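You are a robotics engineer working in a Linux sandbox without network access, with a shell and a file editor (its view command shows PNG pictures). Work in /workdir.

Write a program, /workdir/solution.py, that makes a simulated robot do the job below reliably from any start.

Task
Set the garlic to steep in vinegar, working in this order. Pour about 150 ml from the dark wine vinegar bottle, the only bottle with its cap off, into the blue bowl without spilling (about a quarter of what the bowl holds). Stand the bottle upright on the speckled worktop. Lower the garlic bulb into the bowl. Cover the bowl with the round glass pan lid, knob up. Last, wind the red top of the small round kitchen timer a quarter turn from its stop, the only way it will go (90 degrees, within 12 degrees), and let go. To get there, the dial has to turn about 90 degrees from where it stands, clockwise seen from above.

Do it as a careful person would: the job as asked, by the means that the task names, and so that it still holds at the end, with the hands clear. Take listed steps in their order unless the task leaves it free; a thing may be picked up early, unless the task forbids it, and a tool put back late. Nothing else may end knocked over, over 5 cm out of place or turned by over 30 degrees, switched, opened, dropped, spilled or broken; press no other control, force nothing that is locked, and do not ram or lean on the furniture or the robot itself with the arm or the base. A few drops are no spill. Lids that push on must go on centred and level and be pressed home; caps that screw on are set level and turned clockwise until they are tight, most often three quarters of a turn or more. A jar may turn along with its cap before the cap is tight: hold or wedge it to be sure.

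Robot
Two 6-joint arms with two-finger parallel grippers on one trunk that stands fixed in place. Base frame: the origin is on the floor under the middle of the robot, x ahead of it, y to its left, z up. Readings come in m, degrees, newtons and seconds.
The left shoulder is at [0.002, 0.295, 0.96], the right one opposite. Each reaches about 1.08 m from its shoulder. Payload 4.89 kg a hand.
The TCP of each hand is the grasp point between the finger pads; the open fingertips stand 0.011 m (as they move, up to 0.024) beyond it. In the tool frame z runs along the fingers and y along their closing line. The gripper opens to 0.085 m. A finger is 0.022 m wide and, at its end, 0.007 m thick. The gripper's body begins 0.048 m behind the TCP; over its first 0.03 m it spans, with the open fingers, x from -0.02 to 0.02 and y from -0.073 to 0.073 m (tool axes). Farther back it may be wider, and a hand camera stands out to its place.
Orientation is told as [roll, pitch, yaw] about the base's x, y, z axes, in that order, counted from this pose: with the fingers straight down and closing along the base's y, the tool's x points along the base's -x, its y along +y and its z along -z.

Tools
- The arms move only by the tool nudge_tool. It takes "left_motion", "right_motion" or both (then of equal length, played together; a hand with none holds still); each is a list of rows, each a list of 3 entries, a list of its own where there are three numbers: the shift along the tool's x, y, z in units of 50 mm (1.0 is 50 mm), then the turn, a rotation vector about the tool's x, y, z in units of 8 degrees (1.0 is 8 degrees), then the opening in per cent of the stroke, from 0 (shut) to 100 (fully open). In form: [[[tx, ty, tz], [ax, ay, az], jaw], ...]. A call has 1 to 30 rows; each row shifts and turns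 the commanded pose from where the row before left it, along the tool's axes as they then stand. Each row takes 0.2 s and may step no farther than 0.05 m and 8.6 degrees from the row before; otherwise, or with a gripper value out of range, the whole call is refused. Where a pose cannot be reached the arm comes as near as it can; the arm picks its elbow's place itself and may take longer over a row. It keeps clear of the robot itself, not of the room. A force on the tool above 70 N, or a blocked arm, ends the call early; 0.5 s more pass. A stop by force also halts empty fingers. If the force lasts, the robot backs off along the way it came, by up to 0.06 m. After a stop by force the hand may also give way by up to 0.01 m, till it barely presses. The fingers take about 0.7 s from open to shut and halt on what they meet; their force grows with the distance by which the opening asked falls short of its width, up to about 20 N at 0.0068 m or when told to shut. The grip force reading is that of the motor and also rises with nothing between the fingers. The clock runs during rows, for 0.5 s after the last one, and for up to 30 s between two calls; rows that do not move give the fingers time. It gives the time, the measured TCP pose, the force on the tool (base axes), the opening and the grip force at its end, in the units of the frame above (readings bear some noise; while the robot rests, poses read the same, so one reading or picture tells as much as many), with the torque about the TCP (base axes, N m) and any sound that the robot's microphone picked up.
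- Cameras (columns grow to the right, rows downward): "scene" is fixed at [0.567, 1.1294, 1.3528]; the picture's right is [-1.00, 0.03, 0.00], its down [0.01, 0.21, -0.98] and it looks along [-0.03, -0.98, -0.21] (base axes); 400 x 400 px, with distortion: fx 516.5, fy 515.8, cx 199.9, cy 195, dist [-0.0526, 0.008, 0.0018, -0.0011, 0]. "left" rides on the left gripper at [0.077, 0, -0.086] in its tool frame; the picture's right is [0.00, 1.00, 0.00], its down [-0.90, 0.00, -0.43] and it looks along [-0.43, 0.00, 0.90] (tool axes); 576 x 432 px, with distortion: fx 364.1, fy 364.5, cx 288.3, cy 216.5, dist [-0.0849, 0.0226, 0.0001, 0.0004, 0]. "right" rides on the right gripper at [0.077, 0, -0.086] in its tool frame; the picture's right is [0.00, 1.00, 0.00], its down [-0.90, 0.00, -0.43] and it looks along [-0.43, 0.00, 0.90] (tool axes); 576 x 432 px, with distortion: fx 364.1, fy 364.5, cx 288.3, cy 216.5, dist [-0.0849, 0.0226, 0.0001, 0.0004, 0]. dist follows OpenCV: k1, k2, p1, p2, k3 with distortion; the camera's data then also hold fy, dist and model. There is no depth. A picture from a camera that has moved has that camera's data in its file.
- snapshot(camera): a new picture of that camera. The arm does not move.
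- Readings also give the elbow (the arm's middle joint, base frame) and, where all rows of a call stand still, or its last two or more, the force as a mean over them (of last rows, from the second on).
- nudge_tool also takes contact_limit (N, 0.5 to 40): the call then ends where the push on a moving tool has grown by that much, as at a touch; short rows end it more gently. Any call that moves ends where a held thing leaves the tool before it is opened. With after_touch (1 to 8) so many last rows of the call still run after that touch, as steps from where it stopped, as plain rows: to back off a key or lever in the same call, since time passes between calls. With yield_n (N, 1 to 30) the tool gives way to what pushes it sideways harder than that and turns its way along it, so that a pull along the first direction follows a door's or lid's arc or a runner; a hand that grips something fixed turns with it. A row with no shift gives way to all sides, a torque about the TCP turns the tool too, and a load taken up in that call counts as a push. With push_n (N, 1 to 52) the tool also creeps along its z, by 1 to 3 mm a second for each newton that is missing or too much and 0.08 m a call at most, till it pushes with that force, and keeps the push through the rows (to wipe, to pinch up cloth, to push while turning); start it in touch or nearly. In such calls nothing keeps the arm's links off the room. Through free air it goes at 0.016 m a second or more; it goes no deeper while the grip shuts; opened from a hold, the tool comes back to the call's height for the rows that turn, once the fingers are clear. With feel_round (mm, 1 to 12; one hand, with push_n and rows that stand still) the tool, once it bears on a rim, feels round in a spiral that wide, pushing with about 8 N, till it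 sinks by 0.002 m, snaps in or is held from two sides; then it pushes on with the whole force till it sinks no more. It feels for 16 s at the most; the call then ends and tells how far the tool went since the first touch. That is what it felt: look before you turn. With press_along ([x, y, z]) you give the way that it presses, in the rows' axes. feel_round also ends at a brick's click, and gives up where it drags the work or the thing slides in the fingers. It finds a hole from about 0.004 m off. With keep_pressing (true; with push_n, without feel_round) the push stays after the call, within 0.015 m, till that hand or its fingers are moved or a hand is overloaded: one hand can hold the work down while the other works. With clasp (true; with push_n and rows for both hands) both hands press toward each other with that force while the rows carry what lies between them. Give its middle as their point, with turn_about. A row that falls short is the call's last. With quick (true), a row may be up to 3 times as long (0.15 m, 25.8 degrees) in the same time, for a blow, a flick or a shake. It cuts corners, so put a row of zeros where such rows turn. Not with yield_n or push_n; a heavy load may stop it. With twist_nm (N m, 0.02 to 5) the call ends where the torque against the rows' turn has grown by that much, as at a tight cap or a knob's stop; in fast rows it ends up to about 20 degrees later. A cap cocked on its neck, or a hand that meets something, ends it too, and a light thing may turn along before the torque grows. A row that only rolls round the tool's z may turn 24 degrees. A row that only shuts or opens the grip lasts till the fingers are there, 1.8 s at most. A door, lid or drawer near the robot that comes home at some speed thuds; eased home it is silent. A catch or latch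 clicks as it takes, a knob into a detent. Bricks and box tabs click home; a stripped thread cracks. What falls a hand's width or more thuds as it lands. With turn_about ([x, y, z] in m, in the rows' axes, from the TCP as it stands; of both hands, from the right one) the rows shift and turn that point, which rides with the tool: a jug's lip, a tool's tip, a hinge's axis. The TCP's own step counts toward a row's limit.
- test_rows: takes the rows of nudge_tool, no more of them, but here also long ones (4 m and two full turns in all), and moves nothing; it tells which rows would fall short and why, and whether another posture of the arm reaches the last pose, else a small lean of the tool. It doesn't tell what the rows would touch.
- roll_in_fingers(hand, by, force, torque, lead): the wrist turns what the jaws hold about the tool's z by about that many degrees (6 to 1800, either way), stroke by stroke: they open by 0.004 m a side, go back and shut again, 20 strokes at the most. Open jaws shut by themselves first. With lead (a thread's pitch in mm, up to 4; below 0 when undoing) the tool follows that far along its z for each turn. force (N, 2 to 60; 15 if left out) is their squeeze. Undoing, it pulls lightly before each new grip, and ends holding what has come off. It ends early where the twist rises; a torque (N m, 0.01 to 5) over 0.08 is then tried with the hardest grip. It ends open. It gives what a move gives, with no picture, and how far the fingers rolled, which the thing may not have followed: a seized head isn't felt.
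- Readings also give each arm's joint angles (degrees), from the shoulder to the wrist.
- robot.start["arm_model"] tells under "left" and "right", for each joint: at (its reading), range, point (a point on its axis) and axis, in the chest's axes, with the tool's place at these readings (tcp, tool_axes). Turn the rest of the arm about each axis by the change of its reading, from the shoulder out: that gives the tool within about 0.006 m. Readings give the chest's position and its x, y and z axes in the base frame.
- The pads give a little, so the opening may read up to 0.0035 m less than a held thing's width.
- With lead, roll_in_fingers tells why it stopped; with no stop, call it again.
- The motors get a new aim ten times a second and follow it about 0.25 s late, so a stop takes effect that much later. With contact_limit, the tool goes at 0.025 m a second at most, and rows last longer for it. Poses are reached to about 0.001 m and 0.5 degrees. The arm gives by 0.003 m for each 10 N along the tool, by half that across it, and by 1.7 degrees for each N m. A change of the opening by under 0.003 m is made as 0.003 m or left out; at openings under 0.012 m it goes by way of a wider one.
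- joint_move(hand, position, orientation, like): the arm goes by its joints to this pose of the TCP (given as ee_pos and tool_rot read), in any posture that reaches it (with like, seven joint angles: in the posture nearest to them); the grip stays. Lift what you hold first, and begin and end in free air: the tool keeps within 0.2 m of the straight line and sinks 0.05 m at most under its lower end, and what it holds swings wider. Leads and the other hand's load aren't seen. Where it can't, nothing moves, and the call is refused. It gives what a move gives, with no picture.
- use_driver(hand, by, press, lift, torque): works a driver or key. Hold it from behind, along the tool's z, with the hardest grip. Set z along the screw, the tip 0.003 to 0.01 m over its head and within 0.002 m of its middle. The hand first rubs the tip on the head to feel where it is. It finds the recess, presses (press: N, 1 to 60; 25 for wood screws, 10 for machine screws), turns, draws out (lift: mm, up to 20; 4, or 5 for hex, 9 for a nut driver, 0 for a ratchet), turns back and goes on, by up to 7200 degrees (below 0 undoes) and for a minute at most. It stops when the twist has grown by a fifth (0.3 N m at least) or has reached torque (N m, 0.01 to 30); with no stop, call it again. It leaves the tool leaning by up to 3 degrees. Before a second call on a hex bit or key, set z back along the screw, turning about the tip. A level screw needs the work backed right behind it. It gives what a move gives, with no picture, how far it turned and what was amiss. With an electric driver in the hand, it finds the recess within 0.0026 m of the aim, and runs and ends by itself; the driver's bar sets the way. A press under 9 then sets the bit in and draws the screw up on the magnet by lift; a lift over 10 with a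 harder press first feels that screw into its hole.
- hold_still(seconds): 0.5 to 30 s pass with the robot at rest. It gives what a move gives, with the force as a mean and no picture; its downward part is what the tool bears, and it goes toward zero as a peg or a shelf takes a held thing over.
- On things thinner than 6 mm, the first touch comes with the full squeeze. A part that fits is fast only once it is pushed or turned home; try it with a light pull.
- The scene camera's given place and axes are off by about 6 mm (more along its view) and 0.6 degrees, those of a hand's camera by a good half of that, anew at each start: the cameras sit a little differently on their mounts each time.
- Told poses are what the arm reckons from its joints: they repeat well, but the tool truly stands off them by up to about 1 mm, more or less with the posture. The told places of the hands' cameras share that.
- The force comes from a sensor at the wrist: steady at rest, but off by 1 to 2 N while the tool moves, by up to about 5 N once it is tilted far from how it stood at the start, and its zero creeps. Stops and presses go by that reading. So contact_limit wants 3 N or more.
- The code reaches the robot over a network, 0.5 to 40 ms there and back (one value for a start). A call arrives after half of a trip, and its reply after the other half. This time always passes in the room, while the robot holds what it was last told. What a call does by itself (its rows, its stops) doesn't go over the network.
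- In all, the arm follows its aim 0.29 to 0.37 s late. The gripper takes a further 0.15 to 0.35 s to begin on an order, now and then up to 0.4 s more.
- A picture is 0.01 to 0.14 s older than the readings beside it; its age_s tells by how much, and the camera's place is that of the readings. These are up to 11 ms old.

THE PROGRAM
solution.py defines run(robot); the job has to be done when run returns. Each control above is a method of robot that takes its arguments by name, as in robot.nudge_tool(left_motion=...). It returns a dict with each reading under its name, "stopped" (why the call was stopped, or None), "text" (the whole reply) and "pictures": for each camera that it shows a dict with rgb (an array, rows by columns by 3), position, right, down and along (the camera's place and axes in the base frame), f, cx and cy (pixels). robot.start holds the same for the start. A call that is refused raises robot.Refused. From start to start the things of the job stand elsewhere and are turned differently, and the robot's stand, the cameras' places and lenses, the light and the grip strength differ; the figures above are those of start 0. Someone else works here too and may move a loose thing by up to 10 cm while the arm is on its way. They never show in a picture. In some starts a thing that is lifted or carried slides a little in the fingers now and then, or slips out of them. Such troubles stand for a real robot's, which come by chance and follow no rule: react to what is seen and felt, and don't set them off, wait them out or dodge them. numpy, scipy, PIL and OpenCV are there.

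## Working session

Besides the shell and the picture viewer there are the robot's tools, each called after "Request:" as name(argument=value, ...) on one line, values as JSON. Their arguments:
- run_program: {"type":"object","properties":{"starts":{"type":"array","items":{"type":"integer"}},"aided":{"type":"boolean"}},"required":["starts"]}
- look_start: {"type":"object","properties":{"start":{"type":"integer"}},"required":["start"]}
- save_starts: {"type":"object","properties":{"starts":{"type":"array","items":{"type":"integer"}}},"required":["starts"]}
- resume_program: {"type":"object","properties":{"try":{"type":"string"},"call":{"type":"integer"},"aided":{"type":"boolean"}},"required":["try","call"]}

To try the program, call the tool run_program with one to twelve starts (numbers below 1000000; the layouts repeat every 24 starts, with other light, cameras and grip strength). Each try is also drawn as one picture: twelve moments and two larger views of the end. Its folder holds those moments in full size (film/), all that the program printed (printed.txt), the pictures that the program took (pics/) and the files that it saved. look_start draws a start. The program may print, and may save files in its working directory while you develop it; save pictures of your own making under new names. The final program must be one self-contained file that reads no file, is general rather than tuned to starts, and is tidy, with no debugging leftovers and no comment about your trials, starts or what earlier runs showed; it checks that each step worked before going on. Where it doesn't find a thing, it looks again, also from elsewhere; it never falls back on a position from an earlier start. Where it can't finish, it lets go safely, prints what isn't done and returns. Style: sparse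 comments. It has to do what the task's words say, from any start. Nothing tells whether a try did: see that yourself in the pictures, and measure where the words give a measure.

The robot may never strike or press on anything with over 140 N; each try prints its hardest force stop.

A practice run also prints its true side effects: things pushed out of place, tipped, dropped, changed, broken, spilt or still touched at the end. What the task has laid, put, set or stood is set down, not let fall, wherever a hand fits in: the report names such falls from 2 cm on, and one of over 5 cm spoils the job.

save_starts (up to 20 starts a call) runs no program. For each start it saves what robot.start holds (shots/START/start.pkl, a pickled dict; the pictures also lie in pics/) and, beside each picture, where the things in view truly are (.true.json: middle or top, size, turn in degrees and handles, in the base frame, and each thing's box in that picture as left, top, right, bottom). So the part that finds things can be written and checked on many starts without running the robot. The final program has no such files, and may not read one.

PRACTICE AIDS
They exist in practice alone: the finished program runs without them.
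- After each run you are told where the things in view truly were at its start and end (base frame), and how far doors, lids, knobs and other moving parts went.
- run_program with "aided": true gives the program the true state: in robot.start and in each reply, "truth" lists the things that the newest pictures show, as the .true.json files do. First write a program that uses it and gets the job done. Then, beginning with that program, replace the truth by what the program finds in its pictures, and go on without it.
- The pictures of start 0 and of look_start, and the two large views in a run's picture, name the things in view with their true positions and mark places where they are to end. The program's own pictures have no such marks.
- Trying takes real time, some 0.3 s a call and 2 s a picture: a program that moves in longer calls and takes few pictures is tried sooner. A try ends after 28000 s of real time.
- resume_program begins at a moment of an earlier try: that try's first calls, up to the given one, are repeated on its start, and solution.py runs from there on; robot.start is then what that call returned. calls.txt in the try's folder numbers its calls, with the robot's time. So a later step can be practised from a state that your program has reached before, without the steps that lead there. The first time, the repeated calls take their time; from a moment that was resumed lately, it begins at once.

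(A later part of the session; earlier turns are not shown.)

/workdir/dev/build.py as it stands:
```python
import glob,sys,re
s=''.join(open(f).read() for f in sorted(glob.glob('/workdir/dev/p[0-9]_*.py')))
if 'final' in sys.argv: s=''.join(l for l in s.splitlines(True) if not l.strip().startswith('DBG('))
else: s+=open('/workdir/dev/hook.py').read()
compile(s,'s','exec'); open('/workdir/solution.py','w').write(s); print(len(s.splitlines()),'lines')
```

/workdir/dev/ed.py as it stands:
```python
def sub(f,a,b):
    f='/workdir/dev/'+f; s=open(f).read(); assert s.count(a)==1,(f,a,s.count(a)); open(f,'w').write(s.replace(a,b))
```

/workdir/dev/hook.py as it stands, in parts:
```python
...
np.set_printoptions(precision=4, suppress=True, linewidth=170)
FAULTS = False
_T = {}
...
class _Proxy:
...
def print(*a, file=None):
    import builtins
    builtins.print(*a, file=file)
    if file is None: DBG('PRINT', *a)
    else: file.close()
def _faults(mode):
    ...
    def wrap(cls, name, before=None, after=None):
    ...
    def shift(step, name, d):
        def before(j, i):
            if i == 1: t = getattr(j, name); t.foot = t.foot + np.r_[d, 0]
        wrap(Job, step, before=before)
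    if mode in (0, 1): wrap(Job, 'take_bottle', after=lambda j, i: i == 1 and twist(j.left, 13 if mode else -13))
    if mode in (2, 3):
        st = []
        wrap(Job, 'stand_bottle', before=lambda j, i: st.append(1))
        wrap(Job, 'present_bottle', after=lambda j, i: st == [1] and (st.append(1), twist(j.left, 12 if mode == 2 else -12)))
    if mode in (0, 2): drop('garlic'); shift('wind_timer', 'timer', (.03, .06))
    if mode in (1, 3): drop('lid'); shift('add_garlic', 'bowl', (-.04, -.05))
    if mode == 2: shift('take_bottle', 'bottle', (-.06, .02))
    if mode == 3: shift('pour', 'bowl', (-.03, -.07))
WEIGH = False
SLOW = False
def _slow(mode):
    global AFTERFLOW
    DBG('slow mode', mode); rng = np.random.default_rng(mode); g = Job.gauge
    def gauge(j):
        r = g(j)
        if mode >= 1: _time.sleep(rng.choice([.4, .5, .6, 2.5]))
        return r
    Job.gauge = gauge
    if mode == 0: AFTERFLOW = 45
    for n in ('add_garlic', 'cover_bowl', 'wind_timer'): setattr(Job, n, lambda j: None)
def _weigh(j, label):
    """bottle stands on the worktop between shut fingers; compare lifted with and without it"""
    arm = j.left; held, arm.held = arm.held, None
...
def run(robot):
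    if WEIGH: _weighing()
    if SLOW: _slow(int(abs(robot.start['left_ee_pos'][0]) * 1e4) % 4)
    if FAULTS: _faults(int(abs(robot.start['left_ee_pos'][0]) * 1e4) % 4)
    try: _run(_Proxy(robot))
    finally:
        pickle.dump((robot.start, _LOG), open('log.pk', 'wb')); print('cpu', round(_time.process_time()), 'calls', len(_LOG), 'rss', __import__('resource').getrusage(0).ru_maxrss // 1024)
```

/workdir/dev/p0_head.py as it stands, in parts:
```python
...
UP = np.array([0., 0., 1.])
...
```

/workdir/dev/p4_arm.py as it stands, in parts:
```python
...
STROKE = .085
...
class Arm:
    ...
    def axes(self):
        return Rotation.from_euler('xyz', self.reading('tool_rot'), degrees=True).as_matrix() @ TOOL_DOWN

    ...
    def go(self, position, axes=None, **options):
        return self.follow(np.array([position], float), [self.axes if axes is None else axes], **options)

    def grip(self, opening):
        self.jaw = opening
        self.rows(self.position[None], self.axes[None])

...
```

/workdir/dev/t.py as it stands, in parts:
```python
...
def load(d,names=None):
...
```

```bash
cd /workdir && cat dev/p2_find.py dev/p3_room.py
```

```text
# The things of the job

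def front_arc(feet, radius, height, eye):
    sight = eye - feet
    facing = np.degrees(np.arctan2(sight[:, 1:2], sight[:, :1]))
    return feet[:, None] + radius * bearing(facing + np.linspace(-75, 75, 18)) + height * UP


def spheroid(feet, radius, half_height, height, eye):
    """The outline of a spheroid as seen from eye."""
    scale = np.array([radius, radius, half_height])
    centres = feet + height * UP
    sight = ((eye - centres) / scale)[:, None]
    distance = np.linalg.norm(sight, axis=-1, keepdims=True)
    across = np.cross(sight, [.01, 1, 0])
    across /= np.linalg.norm(across, axis=-1, keepdims=True)
    circle = bearing(np.arange(40) * 9)
    circle = circle[:, :1] * across + circle[:, 1:2] * np.cross(sight / distance, across)
    return centres[:, None] + scale * (circle * np.sqrt(1 - distance ** -2) + sight / distance ** 2)


def flanks(feet, heights, radii, eye):
    """The two sides of an upright round body as seen from eye."""
    sight = (eye - feet)[:, None]
    cosine = (radii + np.gradient(radii, heights) * (sight[..., 2] - heights)) / np.hypot(sight[..., 0], sight[..., 1])
    spread = np.arccos(np.where(abs(cosine) < .9, cosine, np.nan))
    facing = np.arctan2(sight[..., 1], sight[..., 0])
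    return [feet[:, None] + radii[:, None] * bearing(np.degrees(facing + side * spread)) + heights[:, None] * UP
            for side in (-1, 1)]


class Thing:
    """A round thing: its radius by height, its looks, and the middle of its foot once it is found."""

    name = heights = radii = foot = None
    sure = .5
    doubt = 0.

    def outline(self, feet, eye):
        raise NotImplementedError

    def tint(self, view, feet):
        raise NotImplementedError

    def likeness(self, views, feet, sigma):
        """For each foot, how well edges follow the thing's outline and how well its colour fits."""
        edge, tint, seen = np.zeros((3, len(feet)))
        for view in views:
            middles = feet + self.heights[-1] / 3 * UP
            u, v = view.project(middles)
            shown = np.flatnonzero((abs(u - view.lens[0, 2]) < 330) & (abs(v - view.lens[1, 2]) < 260))
            for part in np.array_split(shown, len(shown) // 2000 + 1) if len(shown) else ():
                zoom = np.clip(np.round(.7 / np.linalg.norm(middles[part] - view.position, axis=1).mean()) / 2, 1, 2)
                curves = self.outline(feet[part], view.position)
                agree = np.hstack([view.follows(curve, sigma * zoom) for curve in curves])
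                share = np.isfinite(agree).mean(1)
                colours = self.tint(view, feet[part])
                edge[part] += np.nan_to_num(agree).mean(1)
                tint[part] += share * np.nansum(colours, 1) / (np.isfinite(colours).sum(1) + 1e-3)
                seen[part] += share
        return edge / (seen + .25 * len(views) ** .5), tint / (seen + 1e-3)

    def best_fit(self, views, feet):
        """The foot near one of these places that fits the views best, and how well."""
        edge, tint = self.likeness(views, feet, 2.)
        rough = edge * tint
        fits = []
        for _ in range(3):
            foot = feet[rough.argmax()]
            rough[np.linalg.norm(feet - foot, axis=1) < .015] = -1
            for step, sigma in ((.0015, 1.2), (.0004, .8)):
                near = patch(foot, 3.5 * step, step)
                edge, tint = self.likeness(views, near, sigma)
                foot = near[edge.argmax()]
            fits.append((edge.max() * tint[edge.argmax()], foot))
        return max(fits, key=lambda fit: fit[0])

    def shell(self):
        """Points on its surface, from the middle of its foot."""
        heights = np.linspace(0, self.heights[-1], max(5, int(self.heights[-1] / .018)))
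        radii = np.interp(heights, self.heights, self.radii)
        return np.vstack([ring(np.zeros(3), r, h, 6 + int(r * 220)) for r, h in zip(radii, heights)])

    def gap(self, points, foot=None):
        """The distance of points from the thing, below zero inside it."""
        offset = points - (self.foot if foot is None else foot)
        radius = np.interp(offset[..., 2], self.heights, self.radii) + self.doubt
        aside = np.hypot(offset[..., 0], offset[..., 1]) - radius
        above = offset[..., 2] - self.heights[-1]
        return np.hypot(np.maximum(aside, 0), np.maximum(above, 0)) + np.minimum(np.maximum(aside, above), 0)


class Bottle(Thing):
    name, sure = 'bottle', .36
    heights, radii = (0, .113, .15, .17, .22, .253), (.039, .039, .0275, .029, .013, .013)
    # Its outline shows well only as high as the vinegar stands.
    dark_to = .2

    def outline(self, feet, eye):
        heights = np.arange(.006, self.dark_to, .005)
        radii = np.interp(heights, (0, .03, .085, .118, .152, .172, .2), (.036, .039, .039, .0365, .0248, .0264, .017))
        arcs = ((.035, .005), (.035, .005), (.038, .032), (.038, .117), (.038, .122), (.027, .151), (.028, .171))
        return flanks(feet, heights, radii, eye) + [front_arc(feet, r, h, eye) for r, h in arcs if h < self.dark_to]

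    def tint(self, view, feet):
        unlabelled = np.hstack([front_arc(feet, r, h, view.position) for r, h in ((.032, .016), (.028, .124))])
        dark = np.nan_to_num(view.sample(ramp(view.colour.mean(2), -.4, -.9), unlabelled), nan=.2)
        return ramp(dark.mean(1, keepdims=True), 0, .35)

    def pose_likeness(self, view, feet, axes):
        """For each pose over the worktop, how well edges follow the outline and speckle ends at the foot's sides."""
        origins, eyes = np.zeros_like(feet), np.einsum('nij,ni->nj', axes, view.position - feet)
        heights, grain = np.arange(.006, .075, .004), view.grain()

        def placed(curve):
            return feet[:, None] + curve @ axes.swapaxes(1, 2)

        def grain_at(radius):
            curves = flanks(origins, heights, np.full(len(heights), radius), eyes)
            return view.sample(grain, placed(np.hstack(curves + [front_arc(origins, radius - .002, .004, eyes)])))

        edge = np.hstack([view.follows(placed(curve), 1.2) for curve in self.outline(origins, eyes)])
        contrast = grain_at(.045) + grain_at(.042) - grain_at(.036) - grain_at(.033)
        return np.nan_to_num(edge).mean(1) * np.maximum(np.nan_to_num(contrast).mean(1), 0)


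class Bowl(Thing):
    name = 'bowl'
    heights, radii = (0, .03, .068), (.045, .066, .075)
    inner_heights = (.008, .008, .0144, .0221, .0294, .034, .0408, .062)
    inner_radii = (.02, .032, .0391, .0473, .0541, .0578, .0626, .07)

    def outline(self, feet, eye):
        return [ring(feet, .0725, .070, 72)]

    def tint(self, view, feet):
        blue = ramp(view.colour[..., 2] - view.colour[..., 0], .2, .5)
        wall = np.nan_to_num(view.sample(blue, ring(feet, .074, .062))).mean(1, keepdims=True)
        return .5 + .5 * ramp(wall, 0, .15)

    def contents(self, view, empty, empty_foot):
        """The millilitres in the bowl, from how far up its wall it is darker than in a view of it empty."""
        lengths = np.r_[0, np.cumsum(np.hypot(np.diff(self.inner_heights), np.diff(self.inner_radii)))]
        marks = np.arange(0, lengths[-1], .0002)
        heights, radii = (np.interp(marks, lengths, values) for values in (self.inner_heights, self.inner_radii))
        volumes = np.r_[0, np.cumsum(1e6 * np.pi * radii[1:] ** 2 * np.diff(heights))]
        away = np.degrees(np.arctan2(*(self.foot - view.position)[1::-1]))
        wall = self.foot + radii[:, None] * bearing(away + np.linspace(-100, 100, 41))[:, None] + heights[:, None] * UP
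        change = view.sample(view.grey, wall) - empty.sample(empty.grey, wall - self.foot + empty_foot)
        change = np.nan_to_num(change - np.nanmedian(change[:, -50:]))
        wet = np.cumsum(np.clip(-change - .5, -.3, .3), axis=1).argmax(1)
        return volumes[int(np.median(wet))]


class Lid(Thing):
    name = 'lid'
    heights, radii = (0, .012, .036, .04, .058), (.09, .09, .045, .022, .022)

    def outline(self, feet, eye):
        return [ring(feet, .079, .0105), ring(feet, .09, .009), spheroid(feet, .02, .006, .054, eye)]

    def tint(self, view, feet):
        return np.ones((len(feet), 1))


class Garlic(Thing):
    name, sure = 'garlic', .28
    heights, radii = (0, .02, .04, .056), (.02, .028, .02, .006)

    def outline(self, feet, eye):
        return [spheroid(feet, .0272, .022, .02, eye)]

    def tint(self, view, feet):
        red, green, blue = np.moveaxis(view.colour, -1, 0)
        pink = ramp(red + blue - 2 * green, -.04, .06) * ramp(green, -1.1, -.7) * ramp(red - green, .4, .25)
        return view.sample(pink, np.concatenate([ring(feet, radius, .022, 10) for radius in (.008, .017)], 1))


class Timer(Thing):
    name = 'timer'
    heights, radii = (0, .057), (.033, .032)

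    def outline(self, feet, eye):
        return [spheroid(feet, .0302, .005, .052, eye)]

    def tint(self, view, feet):
        red = ramp(view.colour[..., 0] - view.colour[..., 1], .4, .8)
        return view.sample(red, np.concatenate([ring(feet, radius, .055, 10) for radius in (.01, .022)], 1))

    def unrolled(self, view, image, heights):
        """The side that faces the camera, by whole degrees of bearing and height."""
        facing = bearing(np.arange(360.))
        sight = at(view.position - self.foot, 0.)
        side = view.sample(image, self.foot + .031 * facing[:, None] + np.multiply.outer(heights, UP))
        side[facing @ sight < .031 + .3 * (np.linalg.norm(sight) - .031)] = np.nan
        return side

    def slip(self, before, after):
        """By how many degrees the scale has stayed behind the hand between two views from its grip."""
        first, second = (self.unrolled(before, view.grey - blur(view.grey, 4), np.linspace(.036, .045, 10))
                         for view in (before, after))
        slips = np.arange(-10, 61)
        pairs = [np.array([np.roll(first, slip, 0), second]).reshape(2, -1) for slip in slips]
        pairs = [pair[:, np.isfinite(pair).all(0)] for pair in pairs]
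        alike = np.array([np.corrcoef(pair)[0, 1] if pair.shape[1] > 300 else 0 for pair in pairs])
        return slips[alike.argmax()] if alike.max() > max(.6, alike[slips == 0] + .1) else 0


# The room

ROOMY = .02


class Room:
    """The space over the worktop that the cameras have seen to be free."""

    CELL, LAYER, LAYERS = 3, .012, 32
    # Wall cupboards hang this far over the worktop and this far back from its edge.
    HEADROOM, CUPBOARD_SETBACK = .645, .24

    def __init__(self, views, top, things):
        self.top = top
        shown = bare_cells(views, top)
        self.bare = shown.sum(0) > 2
        rows, columns = np.nonzero(cv2.morphologyEx(self.bare.astype(np.uint8), cv2.MORPH_OPEN, disc(12)))
        front, left = int(np.percentile(rows, .3)), int(np.percentile(columns, 99.7))
        self.front = MAP_CORNER[0] + front / 1000
        seen = cv2.morphologyEx(shown.max(0), cv2.MORPH_OPEN, disc(3)).astype(bool)
        self.right_wall = MAP_CORNER[1] + np.percentile(np.nonzero(seen)[1], .3) / 1000
        self.worktop = np.zeros(MAP_CELLS, bool)
        self.worktop[front:, :left] = True
        solid = self.worktop & ~seen
        solid[:front + 12] = solid[:, left - 12:] = False
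        for thing in things:
            covered = apart(map_points(), thing.foot[:2]) < max(thing.radii) + .005
            self.bare |= covered
            solid &= ~covered
        self.bare &= self.worktop
        layers = []
        for height in np.arange(self.LAYERS) * self.LAYER:
            for view, mask in zip(views, shown):
                solid &= ~self.seen_through(view, mask, height)
            layer = cv2.morphologyEx(solid.astype(np.uint8), cv2.MORPH_OPEN, disc(4 + int(6 * ramp(height, .03, .1))))
            layer = cv2.dilate(cv2.morphologyEx(layer, cv2.MORPH_CLOSE, disc(5)), disc(3))
            layers.append(layer[::self.CELL, ::self.CELL].copy())
        solid = np.array(layers[:1] + layers[:-1]) > 0
        self.distance = self.distance_to(solid) - self.distance_to(~solid)

    def distance_to(self, layers):
        """By row, column and layer, the distance to the nearest cell that is set in these layers."""
        cells = [cv2.distanceTransform(np.uint8(~layer), cv2.DIST_L2, cv2.DIST_MASK_PRECISE) for layer in layers]
        level = np.minimum(np.array(cells) * self.CELL / 1000, 1) ** 2
        heights = self.LAYER * np.arange(self.LAYERS, dtype=np.float32)[:, None, None]
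        return np.sqrt(np.dstack([(level + (heights - height) ** 2).min(0) for height in heights]))

    def seen_through(self, view, mask, height):
        """The cells at this height behind which the view shows bare worktop."""
        eye = view.position[2] - self.top
        if height > eye - .03:
            return np.zeros(MAP_CELLS, bool)
        scale = eye / (eye - height)
        row, column = (view.position[:2] - MAP_CORNER) * 1000 * (1 - scale)
        spread = np.array([[scale, 0, column], [0, scale, row]])
        return cv2.warpAffine(mask, spread, MAP_CELLS[::-1], flags=cv2.INTER_NEAREST | cv2.WARP_INVERSE_MAP) > 0

    def bare_places(self, radius):
        """Places where a round foot stands wholly on bare worktop."""
        foot = disc(int(radius * 1000) + 6).astype(np.float32)
        bare = cv2.filter2D(self.bare.astype(np.float32), -1, foot / foot.sum()) > .85
        within = cv2.erode(self.worktop.astype(np.uint8), foot.astype(np.uint8)) > 0
        within &= np.roll(within, 30, 0)
        return at(map_points(12)[(bare & within)[::12, ::12]], self.top)

    def gap(self, points):
        """The distance of points from all but the things of the job."""
        index = (points - at(MAP_CORNER, self.top)) / (self.CELL / 1000, self.CELL / 1000, self.LAYER)
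        gap = ndimage.map_coordinates(self.distance, np.moveaxis(index, -1, 0), order=1, mode='nearest')
        height = points[..., 2] - self.top
        cupboards = np.maximum(self.HEADROOM - height, self.front + self.CUPBOARD_SETBACK - points[..., 0])
        clutter = np.maximum(gap, height - self.LAYER * self.LAYERS)
        return np.minimum.reduce([clutter, height + ROOMY, cupboards, points[..., 1] - self.right_wall])
```

```bash
cd /workdir/dev && python3 - <<'E'
from ed import sub
sub('hook.py', "FAULTS = False", "FAULTS = True")
sub('hook.py', "    if mode == 3: shift('pour', 'bowl', (-.03, -.07))\n", """    if mode == 3: shift('pour', 'bowl', (-.03, -.07))
    def once(name, act):
        done = []
        def after(j, i, thing, *a, **k):
            if thing.name == name and not done: done.append(1); act(j)
        wrap(Job, 'pick_up', after=after)
    def lose(j):
        arm = j.left; held, arm.held = arm.held, None
        arm.go(arm.position - .028 * UP, stride=.008); arm.grip(STROKE)
        arm.go(arm.position - .07 * arm.axes[:, 2], stride=.015); arm.held = held; arm.grip(0.)
    def loosen(j):
        arm = j.left; arm.held = arm.held._replace(width=arm.held.width + .007)
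    if mode == 4: once('bottle', lose); once('garlic', loosen)
    if mode == 5: once('bottle', loosen); once('lid', loosen)
""")
sub('hook.py', "if FAULTS: _faults(int(abs(robot.start['left_ee_pos'][0]) * 1e4) % 4)", "if FAULTS: _faults(int(abs(robot.start['left_ee_pos'][0]) * 1e4) % 6)")
E
cd /workdir && python3 dev/build.py && python3 - <<'E'
import pickle
for s in range(40):
    st=pickle.load(open(f'shots/{s}/start.pkl','rb'))
    print(s, int(abs(st['left_ee_pos'][0])*1e4)%6, end=' | ')
E
```

```text
1550 lines
0 2 | 1 3 | 2 5 | 3 5 | 4 1 | 5 0 | 6 2 | 7 5 | 8 1 | 9 4 | 10 4 | 11 2 | 12 3 | 13 3 | 14 0 | 15 5 | 16 2 | 17 5 | 18 4 | 19 0 | 20 0 | 21 2 | 22 3 | 23 5 | 24 2 | 25 0 | 26 1 | 27 1 | 28 0 | 29 5 | 30 0 | 31 2 | 32 4 | 33 0 | 34 0 | 35 1 | 36 3 | 37 4 | 38 0 | 39 2 | 
```

Request:
run_program(starts=[25,26,24,36,32,29], aided=true)

```text
start 25: the program ran to its end; ended at 339 s after 217 calls; force stops 0; side effects: none; picture: runs/019_start25/film.png
truly, at the start (base frame, m): wine vinegar bottle middle [0.759, 0.11, 1.071], turned -88.0 degrees; cereal bowl middle [0.56, -0.14, 0.979], turned -90.0 degrees; corner worktop top [0.68, -0.24, 0.945], turned -90.0 degrees; garlic bulb middle [0.657, 0.054, 0.973], turned 155.0 degrees; saucepan lid middle [0.486, 0.07, 0.974], turned -160.0 degrees; dial middle [0.423, -0.326, 0.993], turned to 0.0 degrees (shut 0.0, open 355.0); mixer lid middle [0.72, -0.37, 1.26], turned -90.0 degrees; kitchen timer middle [0.423, -0.326, 0.962], turned -25.0 degrees; mixer jug middle [0.667, -0.37, 1.129], turned -90.0 degrees; front large ring knob middle [0.39, 0.54, 0.872], turned to 0.0 degrees (shut 0.0, open 150.0); mixer dial middle [0.529, -0.43, 0.989], turned to 0.0 degrees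 (shut 0.0, open 90.0); front small ring knob middle [0.39, 0.425, 0.872], turned to 0.0 degrees (shut 0.0, open 150.0); jug mixer plug middle [0.47, -0.628, 1.1], turned 180.0 degrees; jug mixer middle [0.694, -0.37, 1.101], turned -90.0 degrees; back small ring knob middle [0.39, 0.31, 0.872], turned to 0.0 degrees (shut 0.0, open 150.0)
truly, at the end (base frame, m): wine vinegar bottle middle [0.749, 0.075, 1.071], turned -69.0 degrees; cereal bowl middle [0.56, -0.14, 0.979], turned -90.0 degrees; corner worktop top [0.68, -0.24, 0.945], turned -90.0 degrees; garlic bulb middle [0.558, -0.141, 0.981], turned 169.0 degrees; saucepan lid middle [0.559, -0.142, 1.042], turned 150.0 degrees; dial middle [0.423, -0.327, 0.993], turned to 89.1 degrees (shut 0.0, open 355.0); jug mixer plug middle [0.47, -0.628, 1.1], turned 180.0 degrees; mixer lid middle [0.72, -0.37, 1.26], turned -90.0 degrees; mixer jug middle [0.667, -0.37, 1.129], turned -90.0 degrees; mixer dial middle [0.529, -0.43, 0.989], turned to 0.0 degrees (shut 0.0, open 90.0); kitchen timer middle [0.423, -0.327, 0.962], turned -27.0 degrees; jug mixer cord middle [0.523, -0.584, 0.972]; jug mixer middle [0.694, -0.37, 1.101], turned -90.0 degrees
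truly, parts that move: dial turns from 0 (shut) to 355 (open) degrees: 0 at the start, 0 to 89.8 on the way, 89.1 at the end; front large ring knob turns from 0 (shut) to 150 (open) degrees: 0 at the start, 0 to 0 on the way, 0 at the end; mixer dial turns from 0 (shut) to 90 (open) degrees: 0 at the start, 0 to 0 on the way, 0 at the end; front small ring knob turns from 0 (shut) to 150 (open) degrees: 0 at the start, 0 to 0 on the way, 0 at the end; back small ring knob turns from 0 (shut) to 150 (open) degrees: 0 at the start, 0 to 0 on the way, 0 at the end; back large ring knob turns from 0 (shut) to 150 (open) degrees: 0 at the start, 0 to 0 on the way, 0 at the end; top corner unit drawer slides from 0 (shut) to 475 (open) mm: 0 at the start, 0 to 0 on the way, 0 at the end; second corner unit drawer slides from 0 (shut) to 475 (open) mm: 0 at the start, 0 to 0 on the way, 0 at the end
add_garlic: the garlic slipped out
Done: about 147 ml poured, timer wound by 92 degrees
cpu 76 calls 217 rss 294

start 26: the program ran to its end; ended at 370 s after 235 calls; force stops 0; side effects: none; picture: runs/019_start26/film.png
truly, at the start (base frame, m): wine vinegar bottle middle [0.804, 0.11, 1.071], turned -159.0 degrees; cereal bowl middle [0.541, -0.128, 0.979], turned 13.0 degrees; corner worktop top [0.68, -0.24, 0.945], turned -90.0 degrees; garlic bulb middle [0.704, 0.075, 0.973], turned 65.0 degrees; saucepan lid middle [0.564, 0.069, 0.974], turned 91.0 degrees; dial middle [0.481, -0.457, 0.993], turned to 0.0 degrees (shut 0.0, open 355.0); front large ring knob middle [0.39, 0.54, 0.872], turned to 0.0 degrees (shut 0.0, open 150.0); front small ring knob middle [0.39, 0.425, 0.872], turned to 0.0 degrees (shut 0.0, open 150.0); mixer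 lid middle [0.72, -0.37, 1.26], turned -90.0 degrees; back small ring knob middle [0.39, 0.31, 0.872], turned to 0.0 degrees (shut 0.0, open 150.0); mixer jug middle [0.667, -0.37, 1.129], turned -90.0 degrees
truly, at the end (base frame, m): wine vinegar bottle middle [0.785, 0.107, 1.071], turned -159.0 degrees; cereal bowl middle [0.545, -0.132, 0.979], turned 10.0 degrees; corner worktop top [0.68, -0.24, 0.945], turned -90.0 degrees; garlic bulb middle [0.545, -0.13, 0.981], turned 31.0 degrees; saucepan lid middle [0.541, -0.127, 1.042], turned 69.0 degrees; dial middle [0.481, -0.457, 0.993], turned to 89.6 degrees (shut 0.0, open 355.0); jug mixer plug middle [0.47, -0.628, 1.1], turned 180.0 degrees; mixer lid middle [0.72, -0.37, 1.26], turned -90.0 degrees; mixer jug middle [0.667, -0.37, 1.129], turned -90.0 degrees; mixer dial middle [0.529, -0.43, 0.989], turned to 0.0 degrees (shut 0.0, open 90.0); kitchen timer middle [0.481, -0.457, 0.962], turned -172.0 degrees; jug mixer cord middle [0.523, -0.584, 0.972]; back small ring knob middle [0.39, 0.31, 0.872], turned to 0.0 degrees (shut 0.0, open 150.0); jug mixer middle [0.694, -0.37, 1.101], turned -90.0 degrees; back large ring knob middle [0.39, 0.195, 0.872], turned to 0.0 degrees (shut 0.0, open 150.0)
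truly, parts that move: dial turns from 0 (shut) to 355 (open) degrees: 0 at the start, 0 to 90.3 on the way, 89.6 at the end; front large ring knob turns from 0 (shut) to 150 (open) degrees: 0 at the start, 0 to 0 on the way, 0 at the end; front small ring knob turns from 0 (shut) to 150 (open) degrees: 0 at the start, 0 to 0 on the way, 0 at the end; back small ring knob turns from 0 (shut) to 150 (open) degrees: 0 at the start, 0 to 0 on the way, 0 at the end; back large ring knob turns from 0 (shut) to 150 (open) degrees: 0 at the start, 0 to 0 on the way, 0 at the end; mixer dial turns from 0 (shut) to 90 (open) degrees: 0 at the start, 0 to 0 on the way, 0 at the end; top corner unit drawer slides from 0 (shut) to 475 (open) mm: 0 at the start, 0 to 0 on the way, 0 at the end; second corner unit drawer slides from 0 (shut) to 475 (open) mm: 0 at the start, 0 to 0 on the way, 0 at the end
cover_bowl: the lid slipped out
Done: about 151 ml poured, timer wound by 92 degrees
cpu 78 calls 235 rss 302

start 24: the program ran to its end; ended at 372 s after 235 calls; force stops 0; side effects: none; picture: runs/019_start24/film.png
truly, at the start (base frame, m): wine vinegar bottle middle [0.784, 0.111, 1.071], turned -2.0 degrees; cereal bowl middle [0.56, -0.14, 0.979], turned -90.0 degrees; corner worktop top [0.68, -0.24, 0.945], turned -90.0 degrees; garlic bulb middle [0.69, 0.128, 0.973], turned -85.0 degrees; saucepan lid middle [0.5, 0.04, 0.974], turned -90.0 degrees; dial middle [0.422, -0.262, 0.993], turned to 0.0 degrees (shut 0.0, open 355.0); back large ring knob middle [0.39, 0.195, 0.872], turned to 0.0 degrees (shut 0.0, open 150.0); kitchen timer middle [0.422, -0.262, 0.962], turned -165.0 degrees; bicarbonate lid middle [0.728, -0.05,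 1.061], turned -162.0 degrees; back small ring knob middle [0.39, 0.31, 0.872], turned to 0.0 degrees (shut 0.0, open 150.0); walnut oil bottle cap middle [0.822, 0.01, 1.195], turned -134.0 degrees; bicarbonate tub middle [0.728, -0.05, 1.004], turned -162.0 degrees; mixer lid middle [0.72, -0.37, 1.26], turned -90.0 degrees; mixer jug middle [0.667, -0.37, 1.129], turned -90.0 degrees; cider vinegar bottle cap middle [0.876, 0.115, 1.166], turned -99.0 degrees; walnut oil bottle middle [0.822, 0.01, 1.075], turned -134.0 degrees
truly, at the end (base frame, m): wine vinegar bottle middle [0.762, 0.072, 1.071], turned -22.0 degrees; cereal bowl middle [0.56, -0.14, 0.979], turned -90.0 degrees; corner worktop top [0.68, -0.24, 0.945], turned -90.0 degrees; garlic bulb middle [0.559, -0.139, 0.981], turned -112.0 degrees; saucepan lid middle [0.56, -0.141, 1.042], turned -40.0 degrees; dial middle [0.422, -0.261, 0.993], turned to 89.3 degrees (shut 0.0, open 355.0); jug mixer plug middle [0.47, -0.628, 1.1], turned 180.0 degrees; mixer lid middle [0.72, -0.37, 1.26], turned -90.0 degrees; mixer jug middle [0.667, -0.37, 1.129], turned -90.0 degrees; mixer dial middle [0.529, -0.43, 0.989], turned to 0.0 degrees (shut 0.0, open 90.0); kitchen timer middle [0.422, -0.261, 0.962], turned -165.0 degrees; jug mixer cord middle [0.523, -0.584, 0.972]; jug mixer middle [0.694, -0.37, 1.101], turned -90.0 degrees
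truly, parts that move: dial turns from 0 (shut) to 355 (open) degrees: 0 at the start, 0 to 90.1 on the way, 89.3 at the end; back large ring knob turns from 0 (shut) to 150 (open) degrees: 0 at the start, 0 to 0 on the way, 0 at the end; back small ring knob turns from 0 (shut) to 150 (open) degrees: 0 at the start, 0 to 0 on the way, 0 at the end; front small ring knob turns from 0 (shut) to 150 (open) degrees: 0 at the start, 0 to 0 on the way, 0 at the end; mixer dial turns from 0 (shut) to 90 (open) degrees: 0 at the start, 0 to 0 on the way, 0 at the end; top corner unit drawer slides from 0 (shut) to 475 (open) mm: 0 at the start, 0 to 0 on the way, 0 at the end
add_garlic: the garlic slipped out
Done: about 147 ml poured, timer wound by 92 degrees
cpu 84 calls 235 rss 314

start 36: the program ran to its end; ended at 380 s after 237 calls; force stops 0; side effects: none; picture: runs/019_start36/film.png
truly, at the start (base frame, m): wine vinegar bottle middle [0.669, 0.09, 1.071], turned -153.0 degrees; cereal bowl middle [0.56, -0.14, 0.979], turned -90.0 degrees; corner worktop top [0.68, -0.24, 0.945], turned -90.0 degrees; garlic bulb middle [0.762, 0.025, 0.973], turned -90.0 degrees; saucepan lid middle [0.5, 0.04, 0.974], turned -90.0 degrees; dial middle [0.423, -0.215, 0.993], turned to 0.0 degrees (shut 0.0, open 355.0); back large ring knob middle [0.39, 0.195, 0.872], turned to 0.0 degrees (shut 0.0, open 150.0); bicarbonate lid middle [0.728, -0.05, 1.061], turned -162.0 degrees; kitchen timer middle [0.423, -0.215, 0.962], turned 117.0 degrees; walnut oil bottle cap middle [0.822, 0.01, 1.195], turned -134.0 degrees; back small ring knob middle [0.39, 0.31, 0.872], turned to 0.0 degrees (shut 0.0, open 150.0); bicarbonate tub middle [0.728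, -0.05, 1.004], turned -162.0 degrees; mixer lid middle [0.72, -0.37, 1.26], turned -90.0 degrees; cider vinegar bottle cap middle [0.876, 0.115, 1.166], turned -99.0 degrees; walnut oil bottle middle [0.822, 0.01, 1.075], turned -134.0 degrees; mixer jug middle [0.668, -0.37, 1.129], turned -90.0 degrees
truly, at the end (base frame, m): wine vinegar bottle middle [0.639, -0.012, 1.071], turned -163.0 degrees; cereal bowl middle [0.56, -0.14, 0.979], turned -90.0 degrees; corner worktop top [0.68, -0.24, 0.945], turned -90.0 degrees; garlic bulb middle [0.552, -0.129, 0.981], turned -89.0 degrees; saucepan lid middle [0.559, -0.139, 1.042], turned -70.0 degrees; dial middle [0.423, -0.215, 0.993], turned to 91.2 degrees (shut 0.0, open 355.0); jug mixer plug middle [0.47, -0.628, 1.1], turned -180.0 degrees; mixer lid middle [0.72, -0.37, 1.26], turned -90.0 degrees; mixer jug middle [0.668, -0.37, 1.129], turned -90.0 degrees; mixer dial middle [0.529, -0.43, 0.989], turned to 0.0 degrees (shut 0.0, open 90.0); kitchen timer middle [0.423, -0.215, 0.962], turned 117.0 degrees; jug mixer cord middle [0.523, -0.584, 0.972]; jug mixer middle [0.694, -0.37, 1.101], turned -90.0 degrees
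truly, parts that move: dial turns from 0 (shut) to 355 (open) degrees: 0 at the start, 0 to 91.9 on the way, 91.2 at the end; back large ring knob turns from 0 (shut) to 150 (open) degrees: 0 at the start, 0 to 0 on the way, 0 at the end; back small ring knob turns from 0 (shut) to 150 (open) degrees: 0 at the start, 0 to 0 on the way, 0 at the end; front small ring knob turns from 0 (shut) to 150 (open) degrees: 0 at the start, 0 to 0 on the way, 0 at the end; mixer dial turns from 0 (shut) to 90 (open) degrees: 0 at the start, 0 to 0 on the way, 0 at the end; top corner unit drawer slides from 0 (shut) to 475 (open) mm: 0 at the start, 0 to 0 on the way, 0 at the end
cover_bowl: the lid slipped out
Done: about 150 ml poured, timer wound by 92 degrees
cpu 85 calls 237 rss 323

start 32: the program ran to its end; ended at 403 s after 251 calls; force stops 0; side effects: none; picture: runs/019_start32/film.png
truly, at the start (base frame, m): wine vinegar bottle middle [0.752, 0.117, 1.071], turned -93.0 degrees; cereal bowl middle [0.538, -0.148, 0.979], turned -7.0 degrees; corner worktop top [0.68, -0.24, 0.945], turned -90.0 degrees; garlic bulb middle [0.762, 0.025, 0.973], turned -90.0 degrees; saucepan lid middle [0.513, 0.07, 0.974], turned -64.0 degrees; dial middle [0.412, -0.437, 0.993], turned to 0.0 degrees (shut 0.0, open 355.0); mixer lid middle [0.72, -0.37, 1.26], turned -90.0 degrees; mixer jug middle [0.668, -0.37, 1.129], turned -90.0 degrees; mixer dial middle [0.529, -0.43, 0.989], turned to 0.0 degrees (shut 0.0, open 90.0); kitchen timer middle [0.412, -0.437, 0.962], turned 74.0 degrees; jug mixer middle [0.694, -0.37, 1.101], turned -90.0 degrees; front large ring knob middle [0.39, 0.54, 0.872], turned to 0.0 degrees (shut 0.0, open 150.0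); jug mixer plug middle [0.47, -0.628, 1.1], turned -180.0 degrees; front small ring knob middle [0.39, 0.425, 0.872], turned to 0.0 degrees (shut 0.0, open 150.0); bicarbonate lid middle [0.728, -0.05, 1.061], turned -162.0 degrees; wine vinegar bottle cap middle [0.72, -0.18, 0.954], turned -90.0 degrees
truly, at the end (base frame, m): wine vinegar bottle middle [0.627, -0.023, 1.071], turned -92.0 degrees; cereal bowl middle [0.538, -0.148, 0.979], turned -7.0 degrees; corner worktop top [0.68, -0.24, 0.945], turned -90.0 degrees; garlic bulb middle [0.528, -0.143, 0.981], turned -91.0 degrees; saucepan lid middle [0.537, -0.149, 1.042], turned -35.0 degrees; dial middle [0.412, -0.437, 0.993], turned to 91.2 degrees (shut 0.0, open 355.0); jug mixer plug middle [0.47, -0.628, 1.1], turned -180.0 degrees; mixer lid middle [0.72, -0.37, 1.26], turned -90.0 degrees; mixer jug middle [0.668, -0.37, 1.129], turned -90.0 degrees; mixer dial middle [0.529, -0.43, 0.989], turned to 0.0 degrees (shut 0.0, open 90.0); kitchen timer middle [0.412, -0.437, 0.962], turned 74.0 degrees; jug mixer cord middle [0.523, -0.584, 0.972]; jug mixer middle [0.694, -0.37, 1.101], turned -90.0 degrees; back small ring knob middle [0.39, 0.31, 0.872], turned to 0.0 degrees (shut 0.0, open 150.0); back large ring knob middle [0.39, 0.195, 0.872], turned to 0.0 degrees (shut 0.0, open 150.0); front small ring knob middle [0.39, 0.425, 0.872], turned to 0.0 degrees (shut 0.0, open 150.0)
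truly, parts that move: dial turns from 0 (shut) to 355 (open) degrees: 0 at the start, 0 to 91.9 on the way, 91.2 at the end; mixer dial turns from 0 (shut) to 90 (open) degrees: 0 at the start, 0 to 0 on the way, 0 at the end; front large ring knob turns from 0 (shut) to 150 (open) degrees: 0 at the start, 0 to 0 on the way, 0 at the end; front small ring knob turns from 0 (shut) to 150 (open) degrees: 0 at the start, 0 to 0 on the way, 0 at the end; back small ring knob turns from 0 (shut) to 150 (open) degrees: 0 at the start, 0 to 0 on the way, 0 at the end; back large ring knob turns from 0 (shut) to 150 (open) degrees: 0 at the start, 0 to 0 on the way, 0 at the end; top corner unit drawer slides from 0 (shut) to 475 (open) mm: 0 at the start, 0 to 0 on the way, 0 at the end; oven temperature dial turns from 0 (shut) to 260 (open) degrees: 0 at the start, 0 to 0 on the way, 0 at the end
pour: the bottle slipped out
add_garlic: the garlic is slipping
Done: about 154 ml poured, timer wound by 92 degrees
cpu 82 calls 251 rss 302

start 29: the program ran to its end; ended at 368 s after 217 calls; force stops 0; side effects: none; picture: runs/019_start29/film.png
truly, at the start (base frame, m): wine vinegar bottle middle [0.72, 0.119, 1.071], turned 18.0 degrees; cereal bowl middle [0.56, -0.14, 0.979], turned -90.0 degrees; corner worktop top [0.68, -0.24, 0.945], turned -90.0 degrees; garlic bulb middle [0.762, 0.025, 0.973], turned -90.0 degrees; saucepan lid middle [0.477, 0.051, 0.974], turned 172.0 degrees; dial middle [0.417, -0.38, 0.993], turned to 0.0 degrees (shut 0.0, open 355.0); mixer lid middle [0.72, -0.37, 1.26], turned -90.0 degrees; kitchen timer middle [0.417, -0.38, 0.962], turned 50.0 degrees; bicarbonate lid middle [0.728, -0.05, 1.061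], turned -162.0 degrees; back large ring knob middle [0.39, 0.195, 0.872], turned to 0.0 degrees (shut 0.0, open 150.0); mixer jug middle [0.668, -0.37, 1.129], turned -90.0 degrees
truly, at the end (base frame, m): wine vinegar bottle middle [0.616, -0.002, 1.071], turned 43.0 degrees; cereal bowl middle [0.56, -0.14, 0.979], turned -90.0 degrees; corner worktop top [0.68, -0.24, 0.945], turned -90.0 degrees; garlic bulb middle [0.555, -0.135, 0.981], turned -87.0 degrees; saucepan lid middle [0.558, -0.14, 1.042], turned -145.0 degrees; dial middle [0.417, -0.379, 0.993], turned to 90.8 degrees (shut 0.0, open 355.0); jug mixer plug middle [0.47, -0.628, 1.1], turned -180.0 degrees; mixer lid middle [0.72, -0.37, 1.26], turned -90.0 degrees; mixer jug middle [0.668, -0.37, 1.129], turned -90.0 degrees; kitchen timer middle [0.417, -0.379, 0.962], turned 49.0 degrees; mixer dial middle [0.529, -0.43, 0.989], turned to 0.0 degrees (shut 0.0, open 90.0); jug mixer cord middle [0.523, -0.584, 0.972]; jug mixer middle [0.694, -0.37, 1.101], turned -90.0 degrees
truly, parts that move: dial turns from 0 (shut) to 355 (open) degrees: 0 at the start, 0 to 91.5 on the way, 90.8 at the end; back large ring knob turns from 0 (shut) to 150 (open) degrees: 0 at the start, 0 to 0 on the way, 0 at the end; back small ring knob turns from 0 (shut) to 150 (open) degrees: 0 at the start, 0 to 0 on the way, 0 at the end; front small ring knob turns from 0 (shut) to 150 (open) degrees: 0 at the start, 0 to 0 on the way, 0 at the end; mixer dial turns from 0 (shut) to 90 (open) degrees: 0 at the start, 0 to 0 on the way, 0 at the end; top corner unit drawer slides from 0 (shut) to 475 (open) mm: 0 at the start, 0 to 0 on the way, 0 at the end; second corner unit drawer slides from 0 (shut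) to 475 (open) mm: 0 at the start, 0 to 0 on the way, 0 at the end
pour: the bottle is slipping
cover_bowl: the lid is slipping
Done: about 144 ml poured, timer wound by 92 degrees
cpu 78 calls 217 rss 302
```

```bash
cd /workdir/dev && python3 - <<'E'
from ed import sub
sub('hook.py', "FAULTS = True", "FAULTS = False")
E
cd /workdir && python3 dev/build.py final && cp solution.py dev/final_v2.py && awk 'length>120' solution.py | wc -l; grep -c DBG solution.py; grep -n "truth\|open(\|pickle" solution.py; python3 -c "import ast;ast.parse(open('solution.py').read())"; cat dev/p1_view.py
```

```text
1410 lines
0
0


# Pictures

class View:
    """A picture of a hand camera and where it was taken from."""

    def __init__(self, picture, hand, opening, mount):
        self.hand = hand
        self.rgb = picture['rgb']
        self.grey = np.log(self.rgb.mean(2, dtype=np.float32) + 12)
        colour = np.log(blur(self.rgb + np.float32(12), 1))
        self.colour = colour - np.median(colour[self.grey > np.median(self.grey)], axis=0)
        self.edge_images = {}
        self.lens = np.array([[picture['f'], 0, picture['cx']], [0, picture['fy'], picture['cy']], [0, 0, 1]])
        self.dist = np.array(picture['dist'], float)
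        self.told = np.array(picture['position']), np.column_stack([picture[k] for k in ('right', 'down', 'along')])
        self.mount(mount)
        rows, columns = np.mgrid[:self.rgb.shape[0], :self.rgb.shape[1]]
        aside = abs(columns - picture['cx']) / picture['f'] - 4.2 * opening
        below = (rows - picture['cy']) / picture['fy'] + 1.6 * (.085 - opening)
        self.hidden = (aside > -.06) & (below > .12 + np.clip(aside - .12, 0, .17))

    def mount(self, error):
        position, axes = self.told
        self.position, self.axes = position + axes @ error[:3], axes @ turn(error[3:])

    def project(self, points):
        x, y, depth = np.moveaxis((points - self.position) @ self.axes, -1, 0)
        ahead = depth > .7 * np.hypot(x, y)
        x, y = (np.where(ahead, v, 9) / np.where(ahead, depth, 1) for v in (x, y))
        k1, k2, p1, p2, k3 = self.dist
        r2 = np.minimum(x * x + y * y, 2)
        radial = 1 + r2 * (k1 + r2 * (k2 + r2 * k3))
        return (self.lens[0, 0] * (x * radial + 2 * p1 * x * y + p2 * (r2 + 2 * x * x)) + self.lens[0, 2],
                self.lens[1, 1] * (y * radial + 2 * p2 * x * y + p1 * (r2 + 2 * y * y)) + self.lens[1, 2])

    def pixels(self, image, u, v):
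        """The image's values at these places; NaN outside it and on the fingers."""
        image = image.astype(np.float32)
        image[self.hidden] = np.nan
        block = (u.size // 1024 + 1, 1024)
        places = (np.resize(np.nan_to_num(a, nan=-9).astype(np.float32), block) for a in (u, v))
        values = cv2.remap(image, *places, cv2.INTER_LINEAR, borderValue=(np.nan,) * 4)
        return values.reshape(-1, *image.shape[2:])[:u.size].reshape(u.shape + image.shape[2:])

    def sample(self, image, points):
        return self.pixels(image, *self.project(points))

    def edges(self, sigma):
        """Edge strength times the cosine and sine of twice the edge normal's angle."""
        image = blur(np.log(self.rgb + np.float32(15)), sigma)
        gx, gy = (sigma * cv2.Sobel(image, cv2.CV_32F, *axis) / 8 for axis in ((1, 0), (0, 1)))
        power = (gx * gx + gy * gy).mean(2)
        doubled = np.dstack([(gx * gx - gy * gy).mean(2), 2 * (gx * gy).mean(2)])
        return np.float32(doubled / ((power + 1e-5) ** .5 * (power + .06 ** 2) ** .35 * .06 ** .3)[..., None])

    def follows(self, curves, sigma):
        """For each point of these curves, how well an edge of the picture runs along it."""
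        u, v = self.project(curves)
        du, dv = np.gradient(u, axis=-1), np.gradient(v, axis=-1)
        if sigma not in self.edge_images:
            self.edge_images[sigma] = self.edges(sigma)
        edges = self.pixels(self.edge_images[sigma], u, v)
        return (edges[..., 0] * (dv * dv - du * du) - edges[..., 1] * 2 * du * dv) / (du * du + dv * dv + 1e-9)

    def grain(self):
        """How much each pixel's surroundings look like speckle, from 0 to 1."""
        image = np.sqrt(self.rgb.mean(2, dtype=np.float32))
        gx, gy = np.gradient(.5 * np.tanh((blur(image, .7) - blur(image, 2)) / .5))
        xx, yy, xy = (blur(product, 1.6) for product in (gx * gx, gy * gy, gx * gy))
        weakest = np.sqrt(np.maximum(xx + yy - np.hypot(xx - yy, 2 * xy), 0))
        return ramp(weakest / np.percentile(weakest, 75), .3, .9)

    def speckle(self, top):
        """The fine pattern of the map's plane at this height, and where it is in the picture."""
        flat = np.vstack([self.sample(self.grey, at(strip, top)) for strip in np.split(map_points(), 16)])
        fine = blur(flat, .9) - blur(flat, 2.5)
        return .1 * np.tanh(np.nan_to_num(fine) / .1), np.isfinite(fine)


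def match_speckle(first, second, top):
    """Pairs of map points at which two speckle() patterns show the same spot."""
    (a, seen_a), (b, seen_b) = first, second
    half, reach = 13, 13
    shared = cv2.erode((seen_a & seen_b).astype(np.uint8), np.ones((2 * half + 1,) * 2))
    margin = half + reach
    pairs = []
    for i in range(margin, MAP_CELLS[0] - margin, 24):
        for j in range(margin, MAP_CELLS[1] - margin, 24):
            tile = a[i - half:i + half + 1, j - half:j + half + 1]
            if not shared[i, j] or tile.std() < .015:
                continue
            around = b[i - margin:i + margin + 1, j - margin:j + margin + 1]
            fit = cv2.matchTemplate(around, tile, cv2.TM_CCOEFF_NORMED)
            u, v = np.unravel_index(fit.argmax(), fit.shape)
            if fit[u, v] < .6 or min(u, v) == 0 or max(u, v) == 2 * reach or (fit > .7 * fit[u, v]).sum() > 22:
                continue
            shift = [k - reach + (lo - hi) / (2 * (lo + hi - 2 * fit[u, v]) - 1e-9)
                     for k, lo, hi in ((u, fit[u - 1, v], fit[u + 1, v]), (v, fit[u, v - 1], fit[u, v + 1]))]
            pairs.append([(i, j), (i + shift[0], j + shift[1])])
    return at(np.reshape(pairs, (-1, 2, 2)) / 1000 + MAP_CORNER, top)


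def worktop_height(first, second):
    heights = np.arange(.84, 1.05, .015)
    counts = np.array([len(match_speckle(first.speckle(z), second.speckle(z), z)) for z in heights])
    if counts.max() < 8:
        raise Trouble('the speckled worktop is not in sight')
    best = counts > .6 * counts.max()
    return np.average(heights[best], weights=counts[best])


def shared_rays(views, top):
    """For pairs of views, the rays in each camera's axes that meet at the same spots of speckle."""
    patterns = [view.speckle(top) for view in views]
    for i, a in enumerate(views):
        for j, b in enumerate(views[:i]):
            pairs = match_speckle(patterns[i], patterns[j], top)
            if len(pairs) >= 5:
                yield a, (pairs[:, 0] - a.position) @ a.axes, b, (pairs[:, 1] - b.position) @ b.axes


def calibrate(views, top):
    """The worktop's height and each camera's error on its mount, from the speckle seen in all views."""
    spread = np.r_[.05, np.tile([.004] * 3 + [.005] * 3, 2), np.tile([.0004] * 3 + [.0012] * 3, len(views))]
    guess = np.r_[top, np.zeros(len(spread) - 1)]

    def apply(values):
        mounts = {'left': values[1:7], 'right': values[7:13]}
        for view, own in zip(views, values[13:].reshape(-1, 6)):
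            view.mount(mounts[view.hand] + own)
        return values[0], mounts

    def landing(view, rays, height):
        rays = rays @ view.axes.T
        return view.position[:2] + rays[:, :2] * (height - view.position[2]) / rays[:, 2:]

    def misfit(values):
        height = apply(values)[0]
        gaps = [(landing(a, rays_a, height) - landing(b, rays_b, height)).ravel() for a, rays_a, b, rays_b in links]
        return np.concatenate([np.arcsinh(gap / .0003) for gap in gaps] + [(values - guess) / spread])

    unknowns = guess
    for _ in range(2):
        links = list(shared_rays(views, top))
        unknowns = least_squares(misfit, unknowns, x_scale=spread, max_nfev=25).x
        top, mounts = apply(unknowns)
    return top, mounts


def bare_cells(views, top):
    """For each view, the map cells in which it shows the same speckle as a view from another place."""
    patterns = [np.float16(view.speckle(top)[0]) for view in views]
    bare = np.zeros((len(views), *MAP_CELLS), np.uint8)
    for i, j in itertools.combinations(range(len(views)), 2):
        if np.linalg.norm(views[i].position - views[j].position) > .05:
            (ax, ay), (bx, by) = (np.gradient(np.float32(patterns[k])) for k in (i, j))
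            scale = np.sqrt((blur(ax * ax + ay * ay, 2.5) + 2e-5) * (blur(bx * bx + by * by, 2.5) + 2e-5))
            xx, yy, xy = (blur(product, 2.5) / scale for product in (ax * bx, ay * by, ax * by + ay * bx))
            alike = (xx + yy > .6) & (xx + yy - np.hypot(xx - yy, xy) > .1)
            alike = cv2.morphologyEx(alike.astype(np.uint8), cv2.MORPH_OPEN, disc(2))
            _, labels, stats, _ = cv2.connectedComponentsWithStats(alike)
            bare[[i, j]] |= (stats[:, cv2.CC_STAT_AREA] > 300)[labels] & alike
    return bare
```

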